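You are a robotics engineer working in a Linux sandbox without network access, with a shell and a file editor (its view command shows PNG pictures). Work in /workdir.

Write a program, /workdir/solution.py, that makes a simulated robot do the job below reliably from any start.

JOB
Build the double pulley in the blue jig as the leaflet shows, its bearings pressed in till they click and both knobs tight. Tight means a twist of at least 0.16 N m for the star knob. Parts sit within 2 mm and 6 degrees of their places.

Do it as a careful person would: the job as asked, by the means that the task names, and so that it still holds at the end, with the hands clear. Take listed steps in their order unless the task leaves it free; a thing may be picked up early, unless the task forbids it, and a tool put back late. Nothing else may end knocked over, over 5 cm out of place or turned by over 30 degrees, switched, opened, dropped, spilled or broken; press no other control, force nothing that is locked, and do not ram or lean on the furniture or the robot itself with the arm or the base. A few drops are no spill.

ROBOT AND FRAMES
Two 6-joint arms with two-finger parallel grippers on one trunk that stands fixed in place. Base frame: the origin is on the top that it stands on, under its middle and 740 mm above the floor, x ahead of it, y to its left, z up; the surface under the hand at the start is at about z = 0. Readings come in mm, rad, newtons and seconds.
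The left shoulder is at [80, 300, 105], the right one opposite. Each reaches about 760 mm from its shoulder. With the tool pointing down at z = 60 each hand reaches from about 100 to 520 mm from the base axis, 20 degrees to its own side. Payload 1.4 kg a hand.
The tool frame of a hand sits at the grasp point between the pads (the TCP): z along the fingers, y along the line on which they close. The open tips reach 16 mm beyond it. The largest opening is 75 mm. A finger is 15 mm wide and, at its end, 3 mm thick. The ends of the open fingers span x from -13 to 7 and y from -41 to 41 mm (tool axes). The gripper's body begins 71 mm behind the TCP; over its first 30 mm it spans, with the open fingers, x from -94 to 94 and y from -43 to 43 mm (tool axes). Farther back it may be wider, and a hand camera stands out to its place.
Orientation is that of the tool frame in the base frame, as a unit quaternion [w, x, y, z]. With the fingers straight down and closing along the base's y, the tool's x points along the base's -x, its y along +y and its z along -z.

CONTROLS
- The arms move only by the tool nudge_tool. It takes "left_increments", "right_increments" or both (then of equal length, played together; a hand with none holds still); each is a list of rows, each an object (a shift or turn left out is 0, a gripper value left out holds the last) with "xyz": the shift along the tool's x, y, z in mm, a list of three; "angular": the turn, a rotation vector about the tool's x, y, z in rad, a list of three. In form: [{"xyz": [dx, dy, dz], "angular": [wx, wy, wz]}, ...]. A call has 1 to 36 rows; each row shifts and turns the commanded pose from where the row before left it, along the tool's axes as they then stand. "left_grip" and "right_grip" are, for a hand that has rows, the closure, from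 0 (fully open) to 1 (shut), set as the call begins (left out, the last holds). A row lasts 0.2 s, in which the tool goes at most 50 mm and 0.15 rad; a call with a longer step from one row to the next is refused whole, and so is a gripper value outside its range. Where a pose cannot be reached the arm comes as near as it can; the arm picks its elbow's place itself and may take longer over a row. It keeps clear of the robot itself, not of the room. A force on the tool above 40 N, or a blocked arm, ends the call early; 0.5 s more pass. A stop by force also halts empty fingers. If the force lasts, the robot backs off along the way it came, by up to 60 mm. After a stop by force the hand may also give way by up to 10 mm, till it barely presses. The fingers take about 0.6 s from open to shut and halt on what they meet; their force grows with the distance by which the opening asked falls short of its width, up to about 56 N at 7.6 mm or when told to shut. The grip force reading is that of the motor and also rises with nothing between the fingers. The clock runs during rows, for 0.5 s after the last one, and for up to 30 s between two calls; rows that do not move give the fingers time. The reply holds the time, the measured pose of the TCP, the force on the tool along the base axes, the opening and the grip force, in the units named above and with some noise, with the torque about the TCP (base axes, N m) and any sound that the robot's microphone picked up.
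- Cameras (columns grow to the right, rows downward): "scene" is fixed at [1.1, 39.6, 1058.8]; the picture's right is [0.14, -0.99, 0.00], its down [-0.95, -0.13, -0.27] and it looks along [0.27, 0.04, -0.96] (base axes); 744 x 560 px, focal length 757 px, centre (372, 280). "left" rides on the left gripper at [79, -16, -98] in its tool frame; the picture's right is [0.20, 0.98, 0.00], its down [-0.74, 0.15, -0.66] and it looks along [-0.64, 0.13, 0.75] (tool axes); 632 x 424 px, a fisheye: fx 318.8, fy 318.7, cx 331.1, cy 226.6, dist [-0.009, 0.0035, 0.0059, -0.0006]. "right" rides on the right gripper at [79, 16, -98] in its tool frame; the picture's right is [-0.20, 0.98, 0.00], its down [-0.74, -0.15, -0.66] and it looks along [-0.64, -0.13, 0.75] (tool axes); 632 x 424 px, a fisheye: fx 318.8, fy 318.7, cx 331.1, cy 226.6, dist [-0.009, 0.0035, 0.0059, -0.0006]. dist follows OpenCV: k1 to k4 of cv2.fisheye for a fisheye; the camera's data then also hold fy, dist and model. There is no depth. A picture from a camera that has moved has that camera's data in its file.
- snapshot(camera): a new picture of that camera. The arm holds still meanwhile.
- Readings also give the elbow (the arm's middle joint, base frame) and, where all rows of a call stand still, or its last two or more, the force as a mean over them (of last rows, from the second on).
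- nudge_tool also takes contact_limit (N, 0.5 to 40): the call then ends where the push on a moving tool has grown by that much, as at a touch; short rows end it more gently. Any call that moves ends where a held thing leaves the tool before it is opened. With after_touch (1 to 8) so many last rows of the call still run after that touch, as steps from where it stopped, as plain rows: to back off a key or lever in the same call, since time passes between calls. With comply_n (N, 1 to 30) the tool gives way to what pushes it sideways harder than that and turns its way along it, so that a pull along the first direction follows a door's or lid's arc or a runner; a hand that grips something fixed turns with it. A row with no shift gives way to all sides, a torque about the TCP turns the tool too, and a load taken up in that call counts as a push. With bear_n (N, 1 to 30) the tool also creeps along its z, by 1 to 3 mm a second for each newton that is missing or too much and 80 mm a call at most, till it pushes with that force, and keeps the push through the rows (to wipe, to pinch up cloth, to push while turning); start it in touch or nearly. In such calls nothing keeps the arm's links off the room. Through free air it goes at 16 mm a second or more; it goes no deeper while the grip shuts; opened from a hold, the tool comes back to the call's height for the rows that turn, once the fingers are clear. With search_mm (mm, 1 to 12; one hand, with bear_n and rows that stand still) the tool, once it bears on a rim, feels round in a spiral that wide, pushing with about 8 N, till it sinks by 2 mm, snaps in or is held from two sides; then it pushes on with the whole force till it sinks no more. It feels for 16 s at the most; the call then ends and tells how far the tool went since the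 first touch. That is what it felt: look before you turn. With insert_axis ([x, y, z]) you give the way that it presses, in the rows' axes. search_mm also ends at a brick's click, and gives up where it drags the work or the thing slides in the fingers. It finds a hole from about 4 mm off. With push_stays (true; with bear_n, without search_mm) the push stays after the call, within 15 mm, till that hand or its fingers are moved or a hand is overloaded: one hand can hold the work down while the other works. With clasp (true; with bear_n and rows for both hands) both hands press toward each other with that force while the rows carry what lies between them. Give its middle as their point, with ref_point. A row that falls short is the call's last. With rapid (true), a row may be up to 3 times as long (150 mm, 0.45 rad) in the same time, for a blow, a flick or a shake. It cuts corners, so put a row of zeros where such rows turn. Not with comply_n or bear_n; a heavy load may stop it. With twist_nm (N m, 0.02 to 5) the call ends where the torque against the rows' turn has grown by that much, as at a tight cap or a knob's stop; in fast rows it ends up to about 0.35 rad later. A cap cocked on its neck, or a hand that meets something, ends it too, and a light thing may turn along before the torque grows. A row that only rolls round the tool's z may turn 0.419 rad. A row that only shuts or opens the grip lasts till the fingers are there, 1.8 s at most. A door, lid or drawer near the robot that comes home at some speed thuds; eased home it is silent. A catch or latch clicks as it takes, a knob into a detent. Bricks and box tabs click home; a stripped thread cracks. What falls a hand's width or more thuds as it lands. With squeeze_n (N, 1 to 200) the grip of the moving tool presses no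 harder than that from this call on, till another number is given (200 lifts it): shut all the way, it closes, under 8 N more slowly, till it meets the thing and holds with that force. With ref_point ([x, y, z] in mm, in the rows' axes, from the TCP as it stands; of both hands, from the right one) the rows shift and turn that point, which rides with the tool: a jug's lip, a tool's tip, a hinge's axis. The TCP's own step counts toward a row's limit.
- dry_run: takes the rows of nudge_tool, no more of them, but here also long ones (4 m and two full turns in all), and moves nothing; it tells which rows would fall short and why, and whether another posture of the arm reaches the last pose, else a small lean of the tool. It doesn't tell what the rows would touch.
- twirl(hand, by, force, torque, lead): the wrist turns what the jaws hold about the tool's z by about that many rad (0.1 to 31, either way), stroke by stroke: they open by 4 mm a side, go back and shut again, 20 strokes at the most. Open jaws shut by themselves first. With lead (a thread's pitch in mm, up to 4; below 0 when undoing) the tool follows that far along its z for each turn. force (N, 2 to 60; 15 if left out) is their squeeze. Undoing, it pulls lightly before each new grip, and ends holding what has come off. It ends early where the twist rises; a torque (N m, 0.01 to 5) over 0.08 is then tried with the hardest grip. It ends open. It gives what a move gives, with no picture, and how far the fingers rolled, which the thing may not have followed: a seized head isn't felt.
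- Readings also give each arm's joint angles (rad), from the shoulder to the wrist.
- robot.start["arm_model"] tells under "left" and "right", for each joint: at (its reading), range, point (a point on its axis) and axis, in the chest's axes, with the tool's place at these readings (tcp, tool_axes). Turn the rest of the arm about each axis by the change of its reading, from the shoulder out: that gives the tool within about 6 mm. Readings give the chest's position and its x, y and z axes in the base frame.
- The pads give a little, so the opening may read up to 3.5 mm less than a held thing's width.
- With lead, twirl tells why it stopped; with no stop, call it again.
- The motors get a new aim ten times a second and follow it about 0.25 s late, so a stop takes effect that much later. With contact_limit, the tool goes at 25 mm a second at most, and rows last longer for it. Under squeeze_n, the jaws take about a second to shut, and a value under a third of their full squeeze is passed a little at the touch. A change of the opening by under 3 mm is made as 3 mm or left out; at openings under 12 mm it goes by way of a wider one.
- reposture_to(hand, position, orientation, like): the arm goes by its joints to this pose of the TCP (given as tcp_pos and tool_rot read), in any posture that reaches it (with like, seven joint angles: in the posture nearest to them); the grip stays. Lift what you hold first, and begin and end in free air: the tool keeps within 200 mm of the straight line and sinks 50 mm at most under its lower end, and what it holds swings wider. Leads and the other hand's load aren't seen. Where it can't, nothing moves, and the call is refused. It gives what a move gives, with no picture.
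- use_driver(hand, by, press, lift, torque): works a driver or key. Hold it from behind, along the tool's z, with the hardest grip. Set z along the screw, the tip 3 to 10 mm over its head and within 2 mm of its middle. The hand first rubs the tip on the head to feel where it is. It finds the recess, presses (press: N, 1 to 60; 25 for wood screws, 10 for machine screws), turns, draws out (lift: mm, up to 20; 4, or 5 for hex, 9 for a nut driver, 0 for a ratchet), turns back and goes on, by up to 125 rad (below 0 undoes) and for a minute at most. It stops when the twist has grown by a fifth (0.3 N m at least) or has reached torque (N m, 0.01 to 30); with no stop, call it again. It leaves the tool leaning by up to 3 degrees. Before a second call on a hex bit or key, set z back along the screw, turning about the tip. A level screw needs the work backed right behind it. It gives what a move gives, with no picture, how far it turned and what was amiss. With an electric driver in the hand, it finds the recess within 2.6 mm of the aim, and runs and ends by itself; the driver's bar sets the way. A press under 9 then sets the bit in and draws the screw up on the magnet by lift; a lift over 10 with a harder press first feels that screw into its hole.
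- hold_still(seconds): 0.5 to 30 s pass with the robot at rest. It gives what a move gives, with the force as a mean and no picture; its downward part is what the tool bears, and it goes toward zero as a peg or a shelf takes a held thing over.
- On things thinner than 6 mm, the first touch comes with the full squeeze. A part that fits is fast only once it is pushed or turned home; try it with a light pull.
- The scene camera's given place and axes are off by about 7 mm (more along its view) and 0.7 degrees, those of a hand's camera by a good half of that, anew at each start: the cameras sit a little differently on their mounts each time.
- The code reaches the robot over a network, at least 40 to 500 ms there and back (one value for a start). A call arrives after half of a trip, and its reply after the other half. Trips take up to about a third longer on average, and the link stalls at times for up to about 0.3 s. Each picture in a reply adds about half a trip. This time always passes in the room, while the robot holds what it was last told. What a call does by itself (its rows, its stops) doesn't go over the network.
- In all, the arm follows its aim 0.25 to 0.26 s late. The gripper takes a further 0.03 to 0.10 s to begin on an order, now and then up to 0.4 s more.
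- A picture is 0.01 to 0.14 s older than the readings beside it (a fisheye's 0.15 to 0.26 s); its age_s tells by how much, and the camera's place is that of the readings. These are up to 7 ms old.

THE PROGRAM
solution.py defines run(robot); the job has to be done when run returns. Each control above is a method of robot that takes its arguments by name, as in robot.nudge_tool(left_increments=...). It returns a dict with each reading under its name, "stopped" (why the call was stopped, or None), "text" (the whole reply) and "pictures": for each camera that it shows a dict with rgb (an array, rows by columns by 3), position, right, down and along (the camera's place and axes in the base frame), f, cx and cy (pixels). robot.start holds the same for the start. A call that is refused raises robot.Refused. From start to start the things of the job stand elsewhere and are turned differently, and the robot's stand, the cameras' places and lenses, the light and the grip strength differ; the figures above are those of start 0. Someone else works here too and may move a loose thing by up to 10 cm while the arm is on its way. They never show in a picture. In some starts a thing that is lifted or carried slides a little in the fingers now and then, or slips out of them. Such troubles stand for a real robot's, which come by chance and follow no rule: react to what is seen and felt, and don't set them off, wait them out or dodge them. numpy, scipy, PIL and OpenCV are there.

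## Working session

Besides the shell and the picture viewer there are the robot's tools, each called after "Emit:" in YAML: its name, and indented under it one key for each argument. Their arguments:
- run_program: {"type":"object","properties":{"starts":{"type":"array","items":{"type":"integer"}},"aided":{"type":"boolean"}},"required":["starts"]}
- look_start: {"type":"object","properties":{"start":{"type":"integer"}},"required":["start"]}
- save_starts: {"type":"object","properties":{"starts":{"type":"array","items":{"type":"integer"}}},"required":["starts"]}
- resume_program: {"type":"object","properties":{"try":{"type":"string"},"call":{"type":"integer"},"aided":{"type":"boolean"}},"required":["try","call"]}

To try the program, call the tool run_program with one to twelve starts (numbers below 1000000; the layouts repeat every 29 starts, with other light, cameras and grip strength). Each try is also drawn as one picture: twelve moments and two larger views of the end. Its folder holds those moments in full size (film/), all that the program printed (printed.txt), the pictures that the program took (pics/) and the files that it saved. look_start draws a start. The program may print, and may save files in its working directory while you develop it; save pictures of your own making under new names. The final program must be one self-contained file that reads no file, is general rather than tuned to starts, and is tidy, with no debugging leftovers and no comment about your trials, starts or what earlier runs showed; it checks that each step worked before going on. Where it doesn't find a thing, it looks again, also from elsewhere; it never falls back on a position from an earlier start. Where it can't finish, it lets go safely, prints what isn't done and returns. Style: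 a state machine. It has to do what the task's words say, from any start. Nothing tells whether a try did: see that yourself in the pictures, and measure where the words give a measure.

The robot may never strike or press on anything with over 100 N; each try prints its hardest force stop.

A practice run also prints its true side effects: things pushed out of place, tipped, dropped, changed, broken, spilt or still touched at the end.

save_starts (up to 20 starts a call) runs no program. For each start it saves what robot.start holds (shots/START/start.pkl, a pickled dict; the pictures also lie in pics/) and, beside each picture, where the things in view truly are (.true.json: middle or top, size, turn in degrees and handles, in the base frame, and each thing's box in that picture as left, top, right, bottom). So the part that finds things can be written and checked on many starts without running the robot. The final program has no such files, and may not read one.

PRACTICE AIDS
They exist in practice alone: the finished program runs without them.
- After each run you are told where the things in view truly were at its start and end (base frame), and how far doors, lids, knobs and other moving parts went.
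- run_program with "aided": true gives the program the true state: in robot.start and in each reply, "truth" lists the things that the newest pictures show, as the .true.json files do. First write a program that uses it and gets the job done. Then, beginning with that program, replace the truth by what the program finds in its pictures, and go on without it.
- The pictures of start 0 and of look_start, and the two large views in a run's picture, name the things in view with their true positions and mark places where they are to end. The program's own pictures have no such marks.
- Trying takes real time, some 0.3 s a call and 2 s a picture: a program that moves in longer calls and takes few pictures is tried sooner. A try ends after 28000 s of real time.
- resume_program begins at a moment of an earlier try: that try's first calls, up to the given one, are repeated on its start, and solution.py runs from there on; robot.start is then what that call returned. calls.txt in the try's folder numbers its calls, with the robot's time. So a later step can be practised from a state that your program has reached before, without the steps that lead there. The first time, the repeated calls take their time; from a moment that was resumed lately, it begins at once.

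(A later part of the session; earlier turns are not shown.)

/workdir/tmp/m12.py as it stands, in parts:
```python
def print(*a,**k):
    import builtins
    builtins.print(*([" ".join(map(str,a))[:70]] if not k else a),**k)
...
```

```bash
cd /workdir; cat src/75_hands.py
```

```text
# ----------------------------------------------------------------------------
# Taking parts up, putting them on, and pressing.
# ----------------------------------------------------------------------------

class Hands(Planner):
    def come_down(self, arm, target):
        """From above to a pose a little over the work."""
        lifts = np.linspace(max(arm.hand[2, 3] - target[2, 3], 0), 0, 5)[1:]
        arm.glide(arm.model.joints(self.passable(arm, shifted(target, lifts[:, None] * UP))))

    def look_at(self, picture, thing, reaches, level_spread, least_share):
        """Sets a loose part's pose by a picture; False if it isn't there."""
        fit = thing.kind.settle(picture, thing.pose, reaches, level_spread)
        tag(fit=fit.local, kind=thing.kind.name, cam=picture.pose)
        note('look_at', thing.kind.name, fit.share, fit.pose[:3, 3] - thing.pose[:3, 3])
        if fit.share >= least_share:
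            thing.pose = fit.pose
        return fit.share >= least_share

    def look_in_hand(self, arm, picture, spread):
        """Sets the held part's pose by a picture. It is expected within spread, but may have slid along the pads."""
        kind, hand = arm.load.kind, arm.hand
        part = hand @ arm.load.pose
        axes = np.stack([np.cross(hand[:3, 1], part[:3, 2]), hand[:3, 1], part[:3, 2]], 1)
        pivot = pose(apply(part, kind.touch_level * UP), Rotation.from_matrix(axes).as_matrix())
        fit = kind.fit(picture, part, spread, (10, 5, 2, 2), pivot)
        slides = [pose()] + [pivot @ small_pose([0, 0, -drop, 0, tilt, 0]) @ inverse(pivot)
                             for drop, tilt in zip(*mesh((3, 8), (-0.2, 0, 0.2))) if fit.merit < 0.3]
        slid = max((kind.fit(picture, slide @ part, np.maximum(spread, (5, 0, 5, 0, 0.25, 0.15)), (14, 8, 4, 2, 2), slide @ pivot)
                    for slide in slides), key=lambda fit: fit.merit)
        note('in hand', fit.share, fit.merit, fit.x[:3], np.degrees(fit.x[3:]), '|', slid.merit, slid.x[:3], np.degrees(slid.x[3:]), arm.opening, truths(kind.name, near=apply(hand, TIP_POINT)))
        if slid.merit > max(1.25 * fit.merit + 0.08, 0.45):
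            note('SLID')
            fit = slid
        tag(fit=fit.local, kind=kind.name, hand=hand, cam=picture.pose, opening=arm.opening)
        if fit.share > 0.3:
            arm.load.pose = inverse(hand) @ fit.pose

    def see_jig(self, picture):
        """The jig's pose as a picture from close by has it; once on, the upper plate counts as a part of it."""
        jig, cover = self.room.jig, Outline()
        for plate in [thing.pose for thing in self.room.built if thing.kind is PLATE][1:]:
            cover.include(PLATE.outline(apply(inverse(plate), picture.pose[:3, 3])), inverse(jig) @ plate)
        fit = fit_jig(picture, jig, 2.0, 0.006, (8, 4), False, cover)
        tag(jig=fit.local)
        note('jig', fit.sides, fit.good.sum(), fit.x[:3], np.degrees(fit.x[3:]))
        return fit.pose

    def take(self, arm, thing, grip):
        """Grips a part that the open hand hovers over and has just looked at."""
        kind, target = thing.kind, thing.pose @ grip
        arm.move(shifted(target, 16 * UP), 1.5)
        feel = kind.tip_level + 4.5 if kind not in KINDS and kind.tip_level <= 1 else 0.0
        if not arm.sink(shifted(target, -feel * UP), 3.2 if feel else 5.5):
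            arm.move(target, 1.6, 1.0, tries=2)
        elif arm.miss(target)[2] < 4 + feel:
            arm.ease()
        else:
            raise Setback('the fingers met something over the ' + kind.name)
        note('grasp off', arm.miss(target), truths(kind.name, near=thing.pose[:3, 3]))
        arm.set_jaws(0)
        note('gripped', arm.opening)
        if not -3.5 < arm.opening - kind.width < 2.0:
            trouble = 'the grip on the %s is %.0f mm wide' % (kind.name, arm.opening)
            arm.set_jaws(kind.gape)
            thing.belief = min(thing.belief, 0.8)
            raise Setback(trouble)
        self.room.lift(thing)
        held = inverse(arm.hand) @ thing.pose
        arm.load, thing.pose = thing, pose(held[:3, 3] * [1, 0, 1], grip[:3, :3].T if kind.tilt else held[:3, :3])
        if not kind.tilt:
            thing.kind = kind.part
            spread = (2.5, 0.5, 1.0, 0.01, 0.01, 0.1) if kind in KINDS else (2.5, 0.5, 2.5, 0.05, 0.1, 0.1)
            self.look_in_hand(arm, arm.look(), spread)

    def drag(self, thing):
        """Slides a part over the table, clear of its neighbours, with the fingertips pressing on it."""
        arm, hand, shift = self.way_out(thing)
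        self.go_over(arm, self.above(arm, hand), self.DRAG_OPENING)
        self.come_down(arm, shifted(hand, 14 * UP))
        arm.move(shifted(hand, 12 * UP))
        if arm.sink(shifted(hand, -(hand[2, 3] - TIP + 3) * UP)):
            for _ in range(int(norm(shift) / 5)):
                arm.push(shifted(arm.aimed, 5 * shift / norm(shift) + np.clip(arm.lag() - 3.5, -3, 3) * UP))
                note('drag', arm.miss(hand), arm.lag(), arm.force, truths(thing.kind.name, near=thing.pose[:3, 3]))
                if arm.stopped or norm(arm.miss(arm.aimed)[:2]) > 15:
                    break
            thing.pose, thing.quality = shifted(thing.pose, arm.miss(hand) * [1, 1, 0] - thing.pose[2, 3] * UP), 0.0
        self.let_go(arm)

    def let_go(self, arm):
        """Opens the fingers a little and draws the hand back up."""
        arm.load = None
        arm.ease()
        arm.set_jaws(min(arm.opening + 12, FULL_OPENING))
        self.rise(arm)

    def bring_over(self, arm, seat, turn):
        """Carries the held part to just over its seat and looks; returns the jig's pose as seen from there."""
        over = self.room.jig @ seat.pose(seat.catches[0] + 8) @ turned(turn) @ inverse(arm.load.pose)
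        self.go_over(arm, self.above(arm, shifted(over, 5 * UP), max(seat.kind.tip_level, 0)))
        self.come_down(arm, over)
        picture = arm.look()
        self.look_in_hand(arm, picture, (0.5, 0.3, 1.5, 0.005, 0.02, 0.02))
        return self.see_jig(picture)

    def bring_down(self, arm, hand):
        """Carries the held part to a pose of the hand in which it meets the table."""
        lowest = apply(hand, self.points(arm))[:, 2].min()
        self.go_over(arm, self.above(arm, hand, max(apply(hand, TIP_POINT)[2] - lowest, 0)))
        self.come_down(arm, shifted(hand, 12 * UP))
        arm.sink(shifted(hand, -6 * UP))

    def set_down(self, arm, seat):
        """Lays the held part on the table, where it can be taken in a better grip."""
        spot = self.free_spot(arm, seat)
        self.bring_down(arm, spot @ inverse(arm.load.pose))
        self.room.lay(arm.load, spot)
        self.let_go(arm)

    def see_on_axle(self, arm, seat):
        """The part's pose from its seat, if the hand's camera shows it on its axle; else None, and what lies about is noted."""
        picture, kind = arm.look(), seat.kind
        part = self.see_jig(picture) @ seat.pose(seat.level)
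        turns, turn_spread = (np.arange(3) * kind.period / 3, 0.5) if kind is KNOB else ([0.0], 0.05)
        fit = max((kind.fit(picture, shifted(part, lift * UP) @ turned(turn), (0.6, 0.6, 5, 0, 0, turn_spread), (6, 3, 2))
                   for turn in turns for lift in (0, 7)), key=lambda fit: fit.merit)
        tag(fit=fit.local, kind=kind.name, cam=picture.pose)
        note('SEATED?', seat.name, fit.share, fit.pose[:3, 3] - part[:3, 3], truths(kind.name, near=part[:3, 3]))
        if fit.share > (0.5 if kind is BOLT else 0.3) and fit.pose[2, 3] > part[2, 3] - 4:
            return inverse(part) @ fit.pose
        self.room.add_parts(picture, self.room.jig[:3, 3], 140)

    def finds_seated(self, seat):
        """Looks from up to three sides whether a part is in its seat."""
        sides = []
        return any(self.see_on_axle(self.face_seat(seat, FULL_OPENING, sides)[0], seat) is not None for _ in range(3))

    def face_seat(self, seat, opening, avoid):
        """Brings a hand over a seat, upright; its turn is unlike those to avoid, and is added to them.

        Returns the arm, and the hand's pose in the jig's frame with the fingertips on the seated part."""
        hands = self.room.jig @ seat.pose(seat.level + seat.kind.press_level + TIP) @ pose(rot=tool_rot(YAWS))
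        heights = self.room.heights(open_axles=seat.axles)
        costs = np.array([self.strain(arm, hands, 35, heights, opening) + 0.05 * turn_between(hands, arm.hand)
                          + 0.3 * (arm.side in self.parked) + norm(hands[0, :2, 3] - shoulder(arm.side)[:2]) / 200
                          for arm in self.arms]) + sum(np.cos(YAWS - yaw) ** 2 for yaw in avoid)
        index, choice = np.unravel_index(costs.argmin(), costs.shape)
        avoid.append(YAWS[choice])
        self.go_over(self.arms[index], self.above(self.arms[index], hands[choice]), opening)
        return self.arms[index], inverse(self.room.jig) @ hands[choice]

    def press(self, seat, force, avoid):
        """Presses a part down with the fingertips at both sides of its bolt, up to a force or a click.

        Returns the arm that did it, and how far above its seat the part was felt."""
        arm, local = self.face_seat(seat, seat.kind.press_opening, avoid)
        clear = (BOLT_TOP + 5 - seat.level - seat.kind.press_level) * UP
        self.come_down(arm, shifted(self.room.jig @ local, clear + 2 * UP))
        hand = self.see_jig(arm.look()) @ local
        arm.move(shifted(hand, clear), 1.0)
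        if not arm.sink(shifted(hand, 9 * UP), 6.0):
            arm.move(shifted(hand, 8 * UP), 0.9, tries=3)
        unloaded, clicks = arm.force[2], arm.clicks
        for _ in range(18):
            arm.push(shifted(hand, (arm.aimed[2, 3] - hand[2, 3] - 3.5) * UP))
            note('press', arm.miss(hand), arm.lag(), arm.force - [0, 0, unloaded])
            if arm.stopped or arm.clicks > clicks or (arm.force[2] - unloaded > force and arm.lag() > 2.4):
                break
        felt = arm.miss(hand)[2] + 0.1 * arm.lag()
        arm.ease(3.0)
        self.rise(arm)
        return arm, felt


class Fitter:
    """A hand that slides the part it holds down into its seat."""

    TRIALS = ((0, 0), (1.7, 0), (-1.7, 0), (0, 1.7), (0, -1.7), (2, 2), (-2, -2), (2, -2), (-2, 2), (3.4, 0), (-3.4, 0),
              (0, 3.4), (0, -3.4))

    def __init__(self, hands, arm, seat):
        """Brings the part over its seat, with the turn that suits the hand best."""
        self.hands, self.arm, self.seat = hands, arm, seat
        grips = turned(seat.turns) @ inverse(arm.load.pose)
        costs = hands.seat_strain(arm, seat, grips) + 0.05 * turn_between(hands.room.jig @ seat.pose(0) @ grips, arm.hand)
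        if not np.isfinite(costs.min()):
            raise Setback('the %s hand does not reach the seat in this grip' % arm.side)
        turn = seat.turns[costs.argmin()]
        self.axle = hands.bring_over(arm, seat, turn) @ seat.pose(0) @ turned(turn)
        self.offset = np.zeros(3)

    def hand_at(self, level):
        return shifted(self.axle @ pose(level * UP) @ inverse(self.arm.load.pose), self.offset)

    def level(self):
        return self.arm.miss(self.hand_at(0))[2]

    def get_past(self, catch):
        """Lowers the part past a level at which it can catch, trying round about; False if it won't go."""
        arm, middle = self.arm, self.offset
        if self.level() > catch + 12 and arm.sink(self.hand_at(catch + 5), 6.0):
            return False
        for trial in self.TRIALS:
            self.offset = middle + arm.hand[:3, :2] @ trial * [1, 1, 0]
            arm.push(self.hand_at(catch + 3.5))
            arm.move(self.hand_at(catch + 3.5), 0.8, 1.5, tries=5)
            aligned = arm.miss(self.hand_at(catch + 3.5))  # dev
            align_note(arm, self.seat, self.axle @ inverse(self.seat.pose(0)), catch + 3.5, aligned + self.offset)
            arm.sink(self.hand_at(catch - 8.5))
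            note('peck', trial, aligned, self.level() - catch, arm.lag(), truths(self.seat.kind.name, near=apply(arm.hand, TIP_POINT)))
            if self.level() < catch - 4.2:
                return True
            arm.push(self.hand_at(catch + 4.5))
            self.hands.look_in_hand(arm, arm.look(), (0.5, 0.3, 1.0, 0.005, 0.05, 0.02))
        self.offset = middle
        return False

    def lower(self):
        """Lowers the part along its bolt as far as it will go."""
        seat = self.seat
        if all(self.get_past(catch) for catch in seat.catches[1:]):
            stop = WHEEL_TOP - BEARING.tip_level if seat.kind is BEARING else seat.level
            if self.level() < stop + 8 or not self.arm.sink(self.hand_at(stop + 4), 6.0):
                self.arm.sink(self.hand_at(stop - 1))
            note('down', self.level() - stop, self.arm.lag(), self.arm.force)
```

```bash
cd /workdir; cat src/80_job.py; cat tmp/m6.py; cat build.py
```

```text
# ----------------------------------------------------------------------------
# The job, as a state machine: each state does its step and returns the next.
# ----------------------------------------------------------------------------

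class Job:
    MOST_SETBACKS = 25
    MOST_ATTEMPTS = 50
    MOST_PRESSES = MOST_DRAGS = 4
    MOST_STROKES = 70
    SEATED_WITHIN = 3.0
    EMPTY_BELOW = 4.5

    def __init__(self, robot):
        self.robot, self.hands = robot, Hands(robot)
        self.room = self.hands.room
        self.steps, self.filled = leaflet_steps(), []
        self.move = self.fitter = self.winder = self.seen = None
        self.after_setback = self.survey
        self.on_axle = self.hidden = False
        self.lost_at = np.array([300.0, 0.0, 0.0])
        self.presses = []
        self.setbacks = self.attempts = self.looks = self.drags = self.strokes = self.clicks_before = 0

    def run(self, state=None):
        state = state or self.survey
        while state is not None:
            try:
                note('>>', state.__name__)
                state = state()
            except (Setback, ValueError, self.robot.Refused) as trouble:
                print('Setback:', trouble)
                note('SETBACK', trouble, _tb.format_exc() if isinstance(trouble, ValueError) else '')
                self.setbacks += 1
                state = self.recover if self.setbacks <= self.MOST_SETBACKS else self.give_up

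    def clicks(self):
        return sum(arm.clicks for arm in self.hands.arms)

    def open_seats(self):
        """The seats of the leaflet's first step that isn't done."""
        steps = ([seat for seat in seats if seat not in self.filled] for seats in self.steps)
        return next(filter(None, steps), [])

    def survey(self):
        self.hands.survey()
        self.after_setback = self.choose
        for _ in range(10):
            missing = [kind for kind in KINDS if len(self.room.loose(kind)) < 2]
            if missing:
                self.hands.search(missing)
        return self.choose

    def choose(self):
        """Settles on the next seat, and on the part, the hand and the grip for it."""
        seats = self.open_seats()
        self.after_setback, self.on_axle, self.presses = self.choose, False, []
        self.attempts += 1
        if not seats:
            return self.finish
        if self.attempts > self.MOST_ATTEMPTS:
            return self.give_up
        checkpoint(self, 'choose')
        if len(self.room.loose(seats[0].kind)) < self.room.wanted[seats[0].kind] and self.looks < 3:
            return self.search
        self.move = move = self.hands.best_move(seats)
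        if move is None:
            return self.search
        note('DO', move.seat.name, move.arm.side, move.cost, move.relay, move.thing.pose[:2, 3], move.thing.kind.tilt, 'pitch', np.arccos(-move.grip[2, 2]))
        return self.approach

    def search(self):
        """Looks for a part that is missing; one that stays so may have fallen over."""
        kind = self.open_seats()[0].kind
        self.looks += 1
        if self.looks > 4:
            self.room.fallen[kind] = self.lost_at, min(Room.SCATTER + 30 * (self.looks - 4), 700)
        self.hands.search([kind])
        return self.choose

    def lose(self, place, fallen=None):
        """A part isn't where it was: it has to be looked for round there."""
        self.looks, self.lost_at = 0, place
        self.room.unsearch(place)
        if fallen:
            self.room.fallen[fallen.part] = place, Room.SCATTER

    def approach(self):
        """Goes over the part and looks whether it and its neighbours are still there."""
        hands, arm, thing, grip = self.hands, self.move.arm, self.move.thing, self.move.grip
        kind, was, planned = thing.kind, thing.pose, hands.pick_costs(arm, thing, grip)
        hands.failed_grips.append((arm.side, thing.pose @ grip))
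        hands.go_over(arm, hands.above(arm, thing.pose @ grip), thing.kind.gape)
        picture = arm.look()
        if hands.look_at(picture, thing, (12, 6, 3, 2), 0.5, thing.kind.least_share):
            thing.quality = 1.0 if kind in KINDS else thing.quality
            hands.failed_grips.pop()
        else:
            self.room.things.remove(thing)
            self.lose(thing.pose[:3, 3])
        self.room.drop_ghosts(picture)
        self.room.add_parts(picture, thing.pose[:3, 3], 140)
        changed = thing not in self.room.things or thing.kind is not kind or turn_between(thing.pose, was) > 1
        if changed or hands.pick_costs(arm, thing, grip) > planned + 1.2:
            return self.choose
        return self.drag if self.drags < self.MOST_DRAGS and hands.hemmed_in(self.move) else self.grip

    def drag(self):
        self.drags += 1
        self.hands.drag(self.move.thing)
        return self.inspect if self.hidden else self.choose

    def grip(self):
        hands, arm, thing, grip = self.hands, self.move.arm, self.move.thing, self.move.grip
        hands.failed_grips.append((arm.side, thing.pose @ grip))
        hands.come_down(arm, shifted(thing.pose @ grip, 20 * UP))
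        if not hands.look_at(arm.look(), thing, (6, 3, 2), 3.0, 0.4):
            raise Setback('the %s does not show under the hand' % thing.kind.name)
        hands.take(arm, thing, grip)
        hands.failed_grips.pop()
        self.clicks_before = self.clicks()
        if self.move.relay or self.hidden:
            return self.relay
        return self.tip_upright if thing.kind.tilt else self.start_thread if thing.kind is KNOB else self.put_on

    def relay(self):
        self.hands.set_down(self.move.arm, self.move.seat)
        return self.inspect if self.hidden else self.after_setback

    def tip_upright(self):
        """Turns the hand with a part that had fallen over, and lets it go so that it lands on a better side."""
        arm = self.move.arm
        self.hands.bring_down(arm, self.hands.tipping_pose(arm))
        self.lose(apply(arm.hand, TIP_POINT), arm.load.kind)
        self.hands.let_go(arm)
        return self.choose

    def put_on(self):
        self.fitter = Fitter(self.hands, self.move.arm, self.move.seat)
        self.after_setback = self.inspect
        if not self.fitter.get_past(self.move.seat.catches[0]):
            raise Setback('the %s does not go on' % self.move.seat.name)
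        self.on_axle, self.after_setback = True, self.check
        return self.lower

    def lower(self):
        self.fitter.lower()
        self.hands.let_go(self.move.arm)
        return self.check

    def check(self):
        """Looks whether the part lies in its seat; where that isn't plain, the fingertips feel for it."""
        seat = self.move.seat
        self.seen = self.hands.see_on_axle(self.move.arm, seat)
        if self.seen is None:
            return self.press if self.on_axle and seat.kind.press_opening else self.look_again
        if seat.kind is KNOB:
            return self.take_hold
        plain = seat.kind is BOLT or (self.on_axle and seat.kind is not BEARING)
        return self.seated if plain and self.seen[2, 3] < self.SEATED_WITHIN else self.press

    def look_again(self):
        """Looks at the seat from another side; if it stays empty, the part is lost."""
        if len(self.presses) >= 2:
            return self.inspect
        self.move.arm, _ = self.hands.face_seat(self.move.seat, FULL_OPENING, self.presses)
        return self.check

    def press(self):
        """Presses a bearing till it clicks, or nudges another part down."""
        seat = self.move.seat
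        if len(self.presses) >= self.MOST_PRESSES:
            return self.give_up
        force = (30 if seat.kind is BEARING else 9) + 2 * len(self.presses)
        self.move.arm, felt = self.hands.press(seat, force, self.presses)
        note('felt', felt)
        if felt < -self.EMPTY_BELOW:
            return self.inspect
        self.on_axle = True
        if seat.kind is BEARING and self.clicks() == self.clicks_before:
            return self.press
        return self.seated if felt < self.SEATED_WITHIN else self.check

    def start_thread(self):
        self.winder = Winder(self.hands, self.move.arm, self.move.seat)
        self.winder.set_on()
        self.on_axle, self.after_setback = True, self.check
        self.winder.catch_thread()
        return self.wind

    def take_hold(self):
        """Brings the hand back to a knob that is on its bolt but not yet tight."""
        self.presses = []
        self.winder.take_hold(self.seen)
        if self.winder.to_go > 6.5:
            self.winder.catch_thread()
        return self.wind

    def wind(self):
        self.strokes += 1
        if self.strokes > self.MOST_STROKES:
            return self.give_up
        self.winder.go_back()
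        self.winder.check_progress()
        return self.tighten if self.winder.wind() else self.wind

    def tighten(self):
        if not self.winder.tighten():
            return self.wind
        self.hands.let_go(self.winder.arm)
        seen = self.hands.see_on_axle(self.winder.arm, self.move.seat)
        if seen is not None and seen[2, 3] > self.SEATED_WITHIN + 1:
            raise Setback('the %s is stiff before it is down' % self.move.seat.name)
        return self.seated

    def seated(self):
        seat = self.move.seat
        self.room.build(seat.kind, self.room.jig @ seat.pose(seat.level))
        self.filled.append(seat)
        self.attempts = self.looks = self.drags = self.strokes = 0
        return self.inspect if seat.kind is KNOB else self.choose

    def inspect(self):
        """After a jolt, looks whether the top part on each axle is still there; one that isn't is to be put back."""
        self.after_setback, self.hidden = self.inspect, False
        tops = {axle: seat for seat in self.filled for axle in seat.axles}
        missing = [seat for seat in dict.fromkeys(tops.values()) if seat.kind is not KNOB and not self.hands.finds_seated(seat)]
        places = [(self.room.jig @ seat.pose(seat.level))[:3, 3] for seat in missing]
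        self.hidden = any(self.room.covered(place) for place in places)
        if self.hidden or not missing:
            return self.choose
        for seat, place in zip(missing, places):
            self.filled.remove(seat)
            self.room.unbuild(seat.kind, place)
            self.lose(place, seat.kind)
        return self.inspect

    def recover(self):
        """Gets the hands clear after a setback. A part on its axle is let go; any other is kept and laid down."""
        for arm in self.hands.arms:
            if arm.load is not None and not arm.holds():
                place = apply(arm.hand, TIP_POINT)
                note('DROP', arm.load.kind.name, place, truths(arm.load.kind.name))
                self.lose(place, arm.load.kind)
                if self.room.in_jig(place, 10) and arm.load.kind.part is not KNOB:
                    self.after_setback = self.check
                elif self.room.in_jig(place, 90) and not self.on_axle:
                    self.after_setback = self.inspect
            if arm.holds() and not self.on_axle:
                self.hands.rise(arm)
            elif arm.load is not None or arm.side not in self.hands.parked:
                self.hands.let_go(arm)
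        return self.relay if any(arm.holds() for arm in self.hands.arms) else self.after_setback

    def give_up(self):
        """Lays down what the hands hold, draws them back, and tells what isn't done."""
        for arm in self.hands.arms:
            for step in (self.lay_down, self.hands.let_go, self.hands.park):
                try:
                    step(arm)
                except (Setback, ValueError, self.robot.Refused) as trouble:
                    print('Setback:', trouble)
        print('Not done:', ', '.join(seat.name for seats in self.steps for seat in seats if seat not in self.filled))

    def lay_down(self, arm):
        if arm.holds() and not self.on_axle:
            self.hands.set_down(arm, self.move.seat)

    def finish(self):
        self.after_setback = self.finish
        for arm in self.hands.arms:
            self.hands.park(arm)
        print('Done.')
def print(*a,**k):
    import builtins
    builtins.print(*([" ".join(map(str,a))[:90]] if not k else a),**k)
def run(robot):
    global REC
    watchdog(5400);robot=REC=Recorder(robot,int(RESUME[1]) if RESUME else 0)
    try:
        job=restore(f'/workdir/runs/{RESUME[0]}/ck_{RESUME[1]}.pkl') if RESUME else Job(robot)
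        job.MOST_SETBACKS=job.setbacks+10
        job.run(job.choose if RESUME else None)
    except BaseException: print(_tb.format_exc()[-300:],flush=True)
    robot.save()
import glob,sys,re
src=''.join(open(f).read() for f in sorted(glob.glob('/workdir/src/*.py')))
main=open(sys.argv[1]).read()
out=src+open('/workdir/dev/rec.py').read()+'\n'+(f'RESUME={sys.argv[2:]!r}\n')+main
open('/workdir/solution.py','w').write(out);compile(out,'solution.py','exec')
```

```bash
cd /workdir; cat dev/rec.py; cat tmp/m11.py; cat runs/040_start321/printed.txt | uniq -c; tail -45 runs/040_start321/calls.txt | head -25; grep -l "would meet" -r runs/*/ 2>/dev/null | head -20
```

```text
# development only: records every call
import pickle as _pk, time as _tm, traceback as _tb, os as _os
class Recorder:
    def __init__(s,robot,n=0):
        s._r=robot;s.Refused=robot.Refused;s.start=robot.start;s.log=[];s.notes=open('notes.txt','w');s.n=n;s.truth=None;s.t0=_tm.time();s.t=0
        s._add('start',{},robot.start)
    def __reduce__(s): return (int,())
    def _add(s,name,kw,r):
        r2={k:v for k,v in r.items() if k!='pictures'};r2['pictures']={}
        for c,p in r['pictures'].items():
            r2['pictures'][c]={k:v for k,v in p.items() if k!='rgb'};r2['pictures'][c]['png']=cv2.imencode('.jpg',p['rgb'],[cv2.IMWRITE_JPEG_QUALITY,97,cv2.IMWRITE_JPEG_SAMPLING_FACTOR,cv2.IMWRITE_JPEG_SAMPLING_FACTOR_444])[1]
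        s.t=r.get('t',s.t)
        if r.get('truth'): s.truth=r['truth']
        s.log.append(dict(n=s.n,name=name,kw=kw,reply=r2,tags={}))
    def tag(s,**kw): s.log[-1]['tags'].update(kw)
    def note(s,*a):
        with np.printoptions(precision=2,suppress=True,linewidth=200): print(f'[{s.n} {s.t:.0f}s {_tm.time()-s.t0:.0f}]',*[round(float(x),2) if isinstance(x,(float,np.floating)) else x for x in a],file=s.notes,flush=True)
    def __getattr__(s,name):
        f=getattr(s._r,name)
        def call(**kw):
            s.n+=1
            try: r=f(**kw)
            except s.Refused as e: s.note('REFUSED',name,e);raise
            s._add(name,kw,r)
            extra=[l for l in r['text'].split('\n') if not l.startswith(('t:','left_','right_','chest','taken')) and 'joints allow' not in l and 'stops so far' not in l]
            if extra: s.note('  robot:',name,' | '.join(extra).split('; the commanded')[0].replace('the force on the tool changed by as much as was asked','contact'))
            return r
        return call
    def save(s): _pk.dump(s.log,open('log.pkl','wb'))
REC=None
def note(*a):
    if REC: REC.note(*a)
def tag(**kw):
    if REC: REC.tag(**kw)
def watchdog(seconds):
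    import threading,os,signal
    def late(*a): raise KeyboardInterrupt('watchdog')
    try: signal.signal(signal.SIGALRM,late);signal.alarm(int(seconds))
    except Exception: pass
    t=threading.Timer(seconds+60,lambda:os._exit(3));t.daemon=True;t.start()
class _P(_pk.Pickler):
    def persistent_id(s,o):
        if isinstance(o,Kind): return 'kind:'+o.name if o in KINDS else 'posture:%s,%d'%(o.name,POSTURES[o.part].index(o))
        if isinstance(o,type) and globals().get(o.__name__) is o: return 'class:'+o.__name__
        if o is REC: return 'robot:'
class _U(_pk.Unpickler):
    def persistent_load(s,i):
        k,n=i.split(':')
        if k=='posture': return POSTURES[{x.name:x for x in KINDS}[n[:-2]]][int(n[-1])]
        return {x.name:x for x in KINDS}[n] if k=='kind' else globals()[n] if k=='class' else REC
def checkpoint(job,label):
    import gzip
    if REC and job.looks<6:
        with gzip.open(f'ck_{REC.n}.pkl','wb',1) as f: _P(f).dump(job)
        note('CHECKPOINT',label)
def restore(path):
    import gzip
    return _U(gzip.open(path,'rb')).load()
def truths(*names,near=None):
    T=[t for t in ((REC.truth or []) if REC else []) if t['name'] in names]
    if near is not None: T=sorted(T,key=lambda t:norm(np.subtract(t['centre'],near)))[:1]
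    return ' '.join('<%d,%d z%d-%d y%d t%d>'%(*t['centre'][:2],*t['foot_top_z'],t['yaw'],t['tilt']) for t in T)
def align_note(arm,seat,jig,level,known):
    if not (REC and REC.truth): return
    at=(jig@seat.pose(level))[:3,3]
    P=sorted([t for t in REC.truth if t['name']==seat.kind.name],key=lambda t:norm(np.subtract(t['centre'],at)*[1,1,3]))
    B=sorted([t for t in REC.truth if t['name']==BOLT.name],key=lambda t:norm(np.subtract(t['centre'],at)[:2]))[:len(seat.axles)]
    if P and len(B)==len(seat.axles) and seat.kind is not BOLT:
        d=np.subtract(P[0]['centre'],np.mean([b['centre'] for b in B],0))-known;h=arm.hand[:3,:2]*[[1],[1],[0]]
        note('ALIGN',seat.kind.name.split()[-1],*(d@(h/norm(h.T))),np.mean(P[0]['foot_top_z'])-seat.kind.height/2-level-known[2],float(np.arccos(-arm.hand[2,2])))
def run(robot):
    global REC
    watchdog(3000);robot=REC=Recorder(robot,int(RESUME[1]) if RESUME else 0)
    try:
        job=restore(f'/workdir/runs/{RESUME[0]}/ck_{RESUME[1]}.pkl')
        job.__dict__.setdefault('drags',0)
        if not hasattr(job,'filled'):
            key=lambda s:(s.kind.name,s.axles,s.level)
            old={key(s) for ss in job.steps for s in ss}
            job.steps=leaflet_steps();job.filled=[s for ss in job.steps for s in ss if key(s) not in old];job.hidden=False
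        job.MOST_SETBACKS=job.setbacks+5;job.MOST_ATTEMPTS=job.attempts+15
        left=[int(RESUME[2])];old_=Job.seated
        def seated(self):
            s=old_(self);left[0]-=1
            return s if left[0] else None
        Job.seated=seated
        job.run(getattr(job,RESUME[3]) if RESUME[3:] else job.choose)
    except BaseException: print(_tb.format_exc()[-600:],flush=True)
    robot.save()
      1 Setback: the right arm was stopped on its way
      1 Setback: the grip on the spacer is 0 mm wide
      4 Setback: the robot's own body is in the right arm's way
     21 Setback: the robot's own body is in the left arm's way
      1 Not done: spacer on the right, side plate, washer on the left, washer on the right, star knob on the left, star knob on the right
520 761.0 s nudge_tool
521 761.9 s nudge_tool
522 762.1 s snapshot
523 764.6 s nudge_tool
524 765.6 s nudge_tool
525 766.5 s nudge_tool
526 766.8 s snapshot
527 769.3 s nudge_tool
528 770.2 s nudge_tool
529 771.2 s nudge_tool
530 771.5 s snapshot
531 773.9 s nudge_tool
532 774.9 s nudge_tool
533 775.9 s nudge_tool
534 776.1 s snapshot
535 778.5 s nudge_tool
536 779.5 s nudge_tool
537 780.4 s nudge_tool
538 780.6 s snapshot
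539 783.1 s nudge_tool
540 784.1 s nudge_tool
541 785.1 s nudge_tool
542 785.4 s snapshot
543 787.9 s nudge_tool
544 788.8 s nudge_tool
runs/019_start44/notes.txt
runs/019_start44/log.pkl
runs/019_start48/notes.txt
runs/019_start48/log.pkl
runs/019_start69/notes.txt
runs/019_start69/log.pkl
runs/019_start73/notes.txt
runs/019_start73/log.pkl
runs/020_start0/dry.pkl
runs/021_start48/solution.py
runs/021_start48/notes.txt
runs/021_start48/log.pkl
runs/021_start69/solution.py
runs/021_start69/notes.txt
runs/021_start69/log.pkl
runs/021_start70/solution.py
runs/022_start0/solution.py
runs/022_start0/dry.pkl
runs/023_start106/solution.py
runs/023_start107/solution.py
```

```bash
cd /workdir; cat > solution.py <<'EOF'
def run(robot):
    print(robot.start['text'][:1500])
EOF
```

```text
(no output)
```

Emit:
resume_program:
  try: "040_start315"
  call: 72

```text
start 315: the program ran to its end; ended at 131 s after 0 calls; force stops 0; side effects: pulley bolt is still touched; picture: runs/041_start315/film.png
truly, at the start (base frame, mm): side plate middle [243.0, 347.0, 18.0], turned -99.0 degrees; side plate middle [331.0, 333.0, 18.0], turned -99.0 degrees; axle bolt middle [334.0, 114.0, 26.0], turned -161.0 degrees; flanged bush middle [249.0, 129.0, 5.0], turned 43.0 degrees; pulley wheel middle [37.0, -135.0, 8.0], turned 158.0 degrees; spacer middle [214.0, -243.0, 4.0], turned 165.0 degrees; washer middle [262.0, -387.0, 17.0], turned -97.0 degrees; axle bolt middle [404.0, 116.0, 26.0], turned 64.0 degrees; flanged bush middle [163.0, 88.0, 5.0], turned 91.0 degrees; pulley wheel middle [128.0, -163.0, 8.0], turned 109.0 degrees; spacer middle [155.0, -444.0, 4.0], turned -67.0 degrees; washer middle [313.0, -393.0, 17.0], turned -97.0 degrees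; ball bearing middle [424.0, -111.0, 5.0], turned 144.0 degrees; star knob middle [384.0, -25.0, 11.0], turned -96.0 degrees; ball bearing middle [367.0, -291.0, 5.0], turned 26.0 degrees; star knob middle [288.0, -171.0, 11.0], turned -23.0 degrees
truly, at the end (base frame, mm): side plate middle [243.0, 347.0, 18.0], turned -99.0 degrees; side plate middle [331.0, 333.0, 18.0], turned -99.0 degrees; axle bolt middle [119.0, 77.0, 94.0], turned -1.0 degrees; flanged bush middle [249.0, 129.0, 5.0], turned 43.0 degrees; pulley wheel middle [37.0, -135.0, 8.0], turned 158.0 degrees; spacer middle [214.0, -243.0, 4.0], turned 165.0 degrees; washer middle [262.0, -387.0, 17.0], turned -97.0 degrees; axle bolt middle [404.0, 115.0, 26.0], turned 64.0 degrees; flanged bush middle [163.0, 88.0, 5.0], turned 91.0 degrees; pulley wheel middle [128.0, -163.0, 8.0], turned 109.0 degrees; spacer middle [155.0, -444.0, 4.0], turned -67.0 degrees; washer middle [313.0, -393.0, 17.0], turned -97.0 degrees; ball bearing middle [424.0, -111.0, 5.0], turned 144.0 degrees; star knob middle [384.0, -25.0, 11.0], turned -96.0 degrees; ball bearing middle [367.0, -291.0, 5.0], turned 26.0 degrees; star knob middle [288.0, -171.0, 11.0], turned -23.0 degrees
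t: 130.9
left_tcp_pos: [120.1, 58.3, 101.7]
left_tool_rot: [0.027, 0.979, -0.052, 0.195]
left_wrist_force: [0.0, -1.1, 0.8]
left_ft_torque: [0.01, 0.0, -0.03]
left_gripper_width: 9.0
left_gripper_force: 58.0
left_joint angles: [1.759, -0.14, 0.0, 2.168, 1.112, 1.967, -1.489]
left_elbow: [63.0, 317.0, 365.8]
left hand out of reach, approached as far as the arm can: row 9 (row 9: the arm would meet the robot's body; short by 9.0 mm and 0.017 rad)
right_tcp_pos: [287.9, -337.4, 159.2]
right_tool_rot: [0.004, 0.114, 0.993, 0.011]
right_wrist_force: [-1.0, 0.4, -0.7]
right_ft_torque: [-0.02, 0.0, -0.02]
right_gripper_width: 74.9
right_gripper_force: 0.1
right_joint angles: [-0.187, 0.01, 0.0, 1.679, 1.447, 1.548, 0.042]
right_elbow: [82.0, -303.9, 369.0]
left joints allow a turn about the tool's z of: [0.524, -3.84]
chest position: [0.2, 0.0, 104.9]
chest axes: [[1.0, 0.0, 0.0], [0.0, 1.0, 0.0], [0.0, 0.0, 1.0]]
```

```bash
cd /workdir; tail -40 runs/022_start0/solution.py; ls tmp dev; grep -h "would meet" runs/*/notes.txt | cut -c1-260 | head -20
```

```text
    T=[t for t in ((REC.truth or []) if REC else []) if t['name'] in names]
    if near is not None: T=sorted(T,key=lambda t:norm(np.subtract(t['centre'],near)))[:1]
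    return ' '.join('<%d,%d z%d-%d y%d t%d>'%(*t['centre'][:2],*t['foot_top_z'],t['yaw'],t['tilt']) for t in T)
def align_note(arm,seat,jig,level,known):
    if not (REC and REC.truth): return
    at=(jig@seat.pose(level))[:3,3]
    P=sorted([t for t in REC.truth if t['name']==seat.kind.name],key=lambda t:norm(np.subtract(t['centre'],at)*[1,1,3]))
    B=sorted([t for t in REC.truth if t['name']==BOLT.name],key=lambda t:norm(np.subtract(t['centre'],at)[:2]))[:len(seat.axles)]
    if P and len(B)==len(seat.axles) and seat.kind is not BOLT:
        d=np.subtract(P[0]['centre'],np.mean([b['centre'] for b in B],0))-known;h=arm.hand[:3,:2]*[[1],[1],[0]]
        note('ALIGN',seat.kind.name.split()[-1],*(d@(h/norm(h.T))),np.mean(P[0]['foot_top_z'])-seat.kind.height/2-level-known[2],float(np.arccos(-arm.hand[2,2])))

RESUME=[]
def run(robot):
    import re
    watchdog(2400)
    rng=np.random.default_rng(5);arms=[Arm(robot,s) for s in SIDES];out=[]
    a,b=arms;b.glide([backward(b.side,b.tucked(1.2,0,215))])
    def probe(T,back,n=22):
        line=[shifted(T,back*k) for k in range(n,-1,-1)];Q=backward('left',np.array(line));ok=joint_room(Q)>.0
        if not ok[-1]: return
        k=np.flatnonzero(~ok).max()+1 if (~ok).any() else 0
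        if k>n-6: return
        line=line[k:];q=Q[k];out1=np.r_[np.clip(q[0],-1.0,1.5),a.joints[1:5],q[5]]
        path=np.concatenate([forward('left',np.vstack([np.linspace(a.joints,out1,4)[1:],np.linspace(out1,q,7)[1:-1]])),line])
        tools=np.concatenate([a.tool[None],path])
        rows=[{'xyz':s[:3,3].tolist(),'angular':to_rotvec(s[:3,:3]).tolist()} for s in inverse(tools[:-1])@tools[1:]]
        try: out.append((path,robot.dry_run(left_increments=rows)['text']))
        except robot.Refused as e: pass
    t0=_tm.time()
    for y in (-260,-220,-180,-140,-100,-60,0,60,100,140,180):
        for x in (20,45,70,95,120): probe(pose((x,y,12),tool_rot(0.0 if y<150 else -.5)),4*UP)
    n1=len(out)
    while _tm.time()-t0<800:
        mode=rng.integers(4);c=[shoulder('left'),shoulder('right'),np.zeros(3),np.array([0,rng.uniform(-200,200),0])][mode];r=rng.uniform(55,125);th=rng.uniform(-1.7,1.7) if mode!=1 else rng.uniform(-.3,2)
        p=np.array([c[0]+r*np.cos(th),c[1]+r*np.sin(th),rng.choice([15,15,15,35,70,100])])
        T=pose(p,tool_rot(rng.uniform(-np.pi,np.pi),rng.choice([0,0,.2,.4,.6,-.2,-.4,-.6])))
        d=np.array([np.cos(th),np.sin(th),0]);d=d*rng.choice([1,1,.5])+[.5,0,rng.choice([0,0,.6])]
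        probe(T,5*d/norm(d),26)
    _pk.dump((out,b.joints,n1),open('dry.pkl','wb'));print(len(out))
dev:
ba.py
base0.py
kin0.py
off.py
rec.py
sol.py
sub.py
tools.py

tmp:
a.png
al.py
b.png
b1.py
b2.py
b3.py
ba1.py
ba2.py
c1.py
collect.py
det.pkl
det.py
det2.py
e1.py
e2.py
e3.py
e4.py
e5.py
e6.py
e7.py
e8.py
f1.py
feas.py
final_040.py
fine.py
fine2.py
fing.py
ft.py
hull.py
ih.py
k.py
lf.py
lying.pkl
m.py
m1.py
m10.py
m11.py
m12.py
m2.py
m3.py
m4.py
m5.py
m6.py
m7.py
m8.py
m9.py
n.sh
near.py
poses.pkl
s5.py
s6.npy
s6.py
s7.npy
s7.py
s8.py
sc.py
seen.pkl
self.py
self2.py
self3.py
self4.py
show.py
sights.pkl
src_019
src_023
src_028
src_038
src_040
src_old
t.py
t1.py
t10.py
t11.py
t12.py
t13.py
t14.py
t15.py
t16.py
t17.py
t18.py
t19.py
t2.py
t20.py
t3.py
t4.py
t5.py
t6.py
t7.py
t8.py
t9.py
top.py
v.py
v2.py
wb.py
z.py
z20.py
[319 402s 516]   robot: nudge_tool right hand out of reach, approached as far as the arm can: row 2 (row 2: the arm would meet the robot's body; short by 8.0 mm and 0.0 rad)
[320 403s 516]   robot: nudge_tool right hand out of reach, approached as far as the arm can: row 1 (row 1: the arm would meet the robot's body; short by 8.0 mm and 0.0 rad)
[321 404s 517]   robot: nudge_tool right hand out of reach, approached as far as the arm can: row 1 (row 1: the arm would meet the robot's body; short by 8.0 mm and 0.0 rad)
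[322 404s 517]   robot: nudge_tool right hand out of reach, approached as far as the arm can: row 1 (row 1: the arm would meet the robot's body; short by 8.0 mm and 0.0 rad)
[107 209s 234]   robot: nudge_tool right hand out of reach, approached as far as the arm can: row 3 (row 3: the arm would meet the robot's body; short by 11.0 mm and 0.0 rad)
[109 210s 235]   robot: nudge_tool right hand out of reach, approached as far as the arm can: row 1 (row 1: the arm would meet the robot's body; short by 10.0 mm and 0.0 rad)
[110 211s 236]   robot: nudge_tool right hand out of reach, approached as far as the arm can: row 1 (row 1: the arm would meet the robot's body; short by 9.0 mm and 0.0 rad)
[111 212s 237]   robot: nudge_tool right hand out of reach, approached as far as the arm can: row 1 (row 1: the arm would meet the robot's body; short by 9.0 mm and 0.0 rad)
[112 212s 237]   robot: nudge_tool right hand out of reach, approached as far as the arm can: row 1 (row 1: the arm would meet the robot's body; short by 10.0 mm and 0.0 rad)
[117 225s 246]   robot: nudge_tool right hand out of reach, approached as far as the arm can: row 3 (row 3: the arm would meet the robot's body; short by 10.0 mm and 0.0 rad)
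[119 226s 248]   robot: nudge_tool right hand out of reach, approached as far as the arm can: row 1 (row 1: the arm would meet the robot's body; short by 8.0 mm and 0.017 rad)
[120 227s 248]   robot: nudge_tool right hand out of reach, approached as far as the arm can: row 1 (row 1: the arm would meet the robot's body; short by 10.0 mm and 0.017 rad)
[121 228s 249]   robot: nudge_tool right hand out of reach, approached as far as the arm can: row 1 (row 1: the arm would meet the robot's body; short by 9.0 mm and 0.017 rad)
[122 228s 249]   robot: nudge_tool right hand out of reach, approached as far as the arm can: row 1 (row 1: the arm would meet the robot's body; short by 10.0 mm and 0.017 rad)
[125 233s 252]   robot: nudge_tool right hand out of reach, approached as far as the arm can: row 7 (row 7: the arm would meet the other arm; short by 1.0 mm and 0.087 rad)
[127 235s 254]   robot: nudge_tool right hand out of reach, approached as far as the arm can: row 1 (row 1: the arm would meet the other arm; short by 5.0 mm and 0.035 rad)
[129 236s 255]   robot: nudge_tool right hand out of reach, approached as far as the arm can: row 4 (row 4: the arm would meet the other arm; short by 6.0 mm and 0.0 rad)
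[130 237s 256]   robot: nudge_tool right hand out of reach, approached as far as the arm can: row 1 (row 1: the arm would meet the other arm; short by 10.0 mm and 0.017 rad)
[131 238s 256]   robot: nudge_tool right hand out of reach, approached as far as the arm can: row 1 (row 1: the arm would meet the robot's body; short by 10.0 mm and 0.017 rad)
[132 239s 257]   robot: nudge_tool right hand out of reach, approached as far as the arm can: row 1 (row 1: the arm would meet the robot's body; short by 10.0 mm and 0.017 rad)
```

View /workdir/runs/041_start315/film.png

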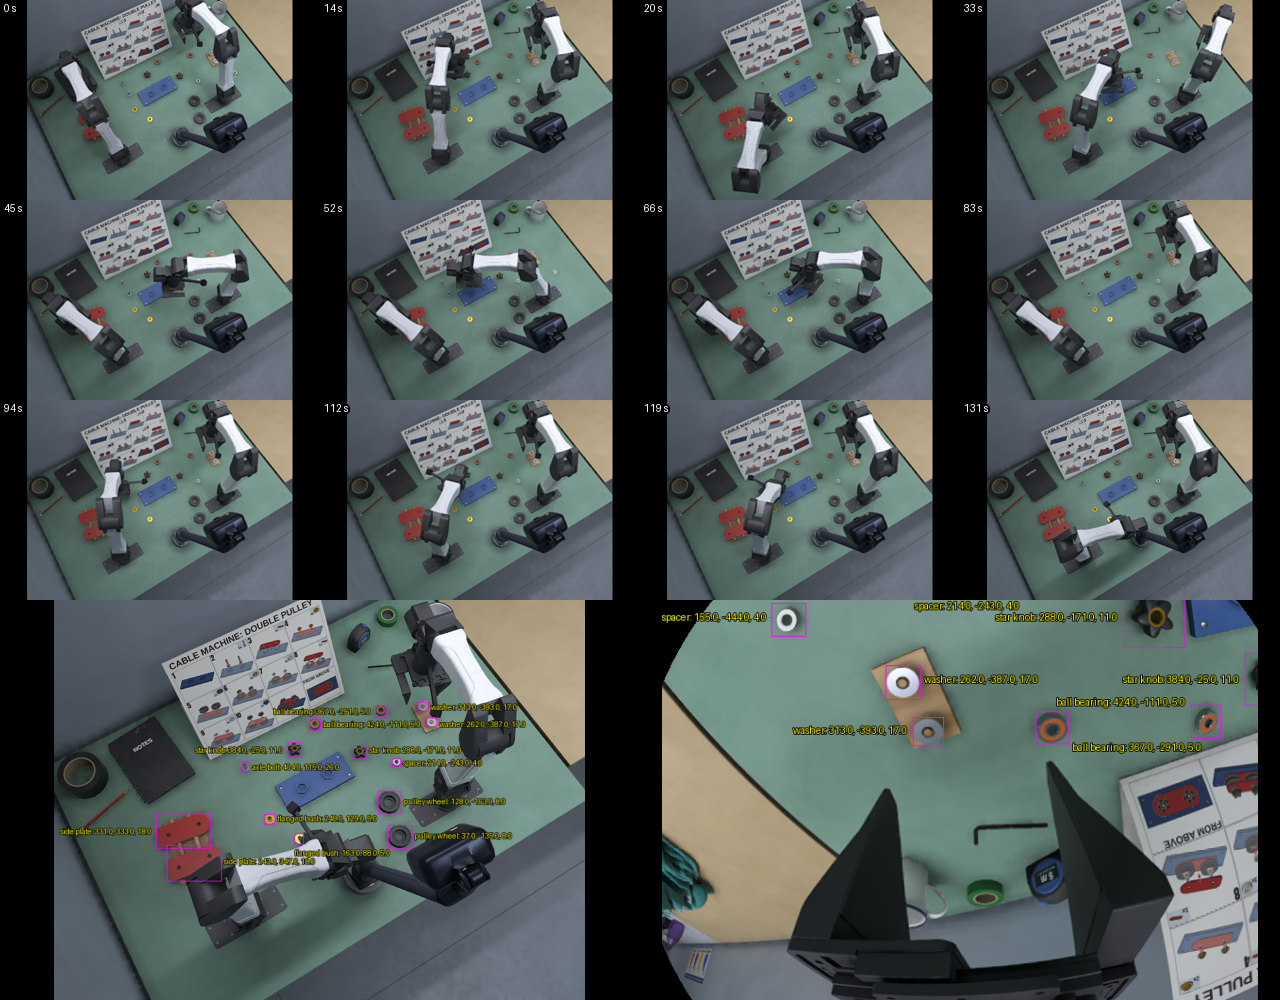

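```bash
cd /workdir; cat tmp/self4.py; cat dev/sol.py; cat tmp/n.sh; cat tmp/show.py; cat dev/sub.py
```

```text
s=open('/workdir/tmp/self2.py').read();exec(s[:s.index('H=np.array')].replace('<.5)','<.3)'))
import collections
H0=np.array([(0,0,-10,25),(55,0,-86,35),(-55,0,-86,35),(0,40,-86,35),(0,-40,-86,35),(-44,0,-166,40),(0,0,-130,40)],float);n=len(H0)+1
def gaps(x):
    H=x[:4*len(H0)].reshape(-1,4);x=x[4*len(H0):];r=np.r_[H[:,3],x[0]];x=x[1:]
    pts=np.concatenate([apply(tool,H[:,:3]),pl[:,[3]]],1)
    g=[norm(pts[...,:2]-[x[0],0])-x[1],seg(pts,pl[:,0]*[1,1,0],pl[:,0])-x[2],
      seg(pts,pl[:,1],pl[:,2])-x[3],seg(pts,opl[0]*[1,1,0],opl[0])-x[2],seg(pts,opl[1],opl[2])-x[3],seg(pts,opl[2],opl[3])-x[4],
      seg(pts,np.array([x[5],-300,x[6]]),np.array([x[5],300,x[6]]))-x[7]]
    return np.stack(g,1)-r
x0=np.r_[H0.ravel(),35,0,40,40,35,35,0,20,30]
def loss(x):
    g=gaps(x).reshape(len(Y),-1);g=-2*np.log(np.exp(-np.clip(g,-100,200)/2).sum(1))
    return np.log1p(np.logaddexp(0,np.where(Y,g,-g)/4)).sum()+((x-x0)**2).sum()/1000
x=minimize(loss,x0,method='L-BFGS-B',options=dict(maxiter=70)).x;print(x[:4*len(H0)].reshape(-1,4).round(0),x[4*len(H0):].round(0))
G=gaps(x).reshape(len(Y),-1);g=G.min(1)
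print([(th,int(((g>th)&(Y==1)).sum()),int(((g<th)&(Y==0)).sum())) for th in(-5,0,5,10,15,25)])
print(collections.Counter(divmod(int(i),n) for i in G.argmin(1)[Y==1]).most_common(12))
exec(open('/workdir/dev/off.py').read());exec(open('/workdir/dev/rec.py').read())
def note(*a): print(*a)
def placed(run,ns,ck=None):
    """pictures of a run, placed by the arm models of a checkpoint"""
    import os
    cks=sorted(int(f[3:-4]) for f in os.listdir(f'/workdir/runs/{run}') if f.startswith('ck_'))
    job=restore(f'/workdir/runs/{run}/ck_{ck or max([c for c in cks if c<=min(ns)] or cks[:1])}.pkl');out=[]
    for e in load(run):
        for a in job.hands.arms:
            if a.side+'_tcp_pos' in e['reply']: a.read(e['reply'])
        if e['n'] in ns and e['name']=='snapshot' and 'scene' not in e['reply']['pictures']:
            a=[a for a in job.hands.arms if a.side in e['reply']['pictures']][0]
            p=Picture(getpic(e));p.joints,p.play,p.opening,p.n,p.arm,p.hand=a.joints,a.play,a.opening,e['n'],a,a.hand;out.append(a.place_picture(p))
    return job,out
#!/bin/bash
# n.sh run from to [pattern]
awk -v a=$2 -v b=$3 '{n=substr($1,2)+0; if(n>=a&&n<=b) print}' /workdir/runs/$1/notes.txt | grep -v -E '\] (>>|CHECKPOINT|fly)|nudge_tool stops so far|snapshot stops so far' | grep -E "${4:-.}" | sed -E 's/^\[([0-9]+) [0-9]+s [0-9]+\]/\1/; s/ +/ /g; s/\[ /[/g; s/(\.[0-9])[0-9]/\1/g' | cut -c1-${W:-150}
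exec(open('/workdir/dev/sol.py').read())
def show(items,box=45,s=2):
    ims=[]
    for run,ns in items:
        L={e['n']:e for e in load(run)}
        for n in ns:
            e=L[n];p=Picture(getpic(e));t=e['tags'];o=cv2.resize(p.raw,None,fx=s,fy=s,interpolation=cv2.INTER_CUBIC);c=np.array([300,250])
            if 'fit' in t:
                k=NAMES[t['kind']];ol=k.outline(inverse(t['fit'])[:3,3]);px=p.project_local(apply(t['fit'],ol.points));c=px.mean(0)
                for u in px: cv2.circle(o,tuple(int(a) for a in ((u+.5)*s-.5)*16),14,(255,255,0),-1,cv2.LINE_AA,4)
            h=box*s;c=np.clip((c*s).astype(int),0,[o.shape[1],o.shape[0]]);o=cv2.copyMakeBorder(o,h,h,h,h,0)[c[1]:c[1]+2*h,c[0]:c[0]+2*h].copy()
            cv2.putText(o,str(n),(3,14),0,.5,(255,255,255));ims.append(o)
    return ims
if False:
    tile(show([('008_start7',[57,60,65]),('010_start7',[149,152,198,429,480]),('011_start7',[547,550,573,622,628,646,658])],60,2),5)
def whole(run,n,s=1):
    e={e['n']:e for e in load(run)}[n];p=Picture(getpic(e));t=e['tags'];o=cv2.resize(p.raw,None,fx=s,fy=s,interpolation=cv2.INTER_CUBIC)
    def dots(px,c):
        for u in px: cv2.circle(o,tuple(int(a) for a in ((u+.5)*s-.5)*16),14,c,-1,cv2.LINE_AA,4)
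    if 'jig' in t: dots(p.project_local(apply(t['jig'],jig_outline(inverse(t['jig'])[:3,3],True,False).points)),(255,0,255))
    if 'fit' in t: dots(p.project_local(apply(t['fit'],NAMES[t['kind']].outline(inverse(t['fit'])[:3,3]).points)),(255,255,0))
    cv2.putText(o,f'{run} {n}',(3,14),0,.5,(255,255,255));return o
def sub(f,*pairs):
    s=open('/workdir/src/'+f).read()
    for a,b in pairs:
        assert s.count(a)==1,(f,a,s.count(a))
        s=s.replace(a,b)
    open('/workdir/src/'+f,'w').write(s)
```

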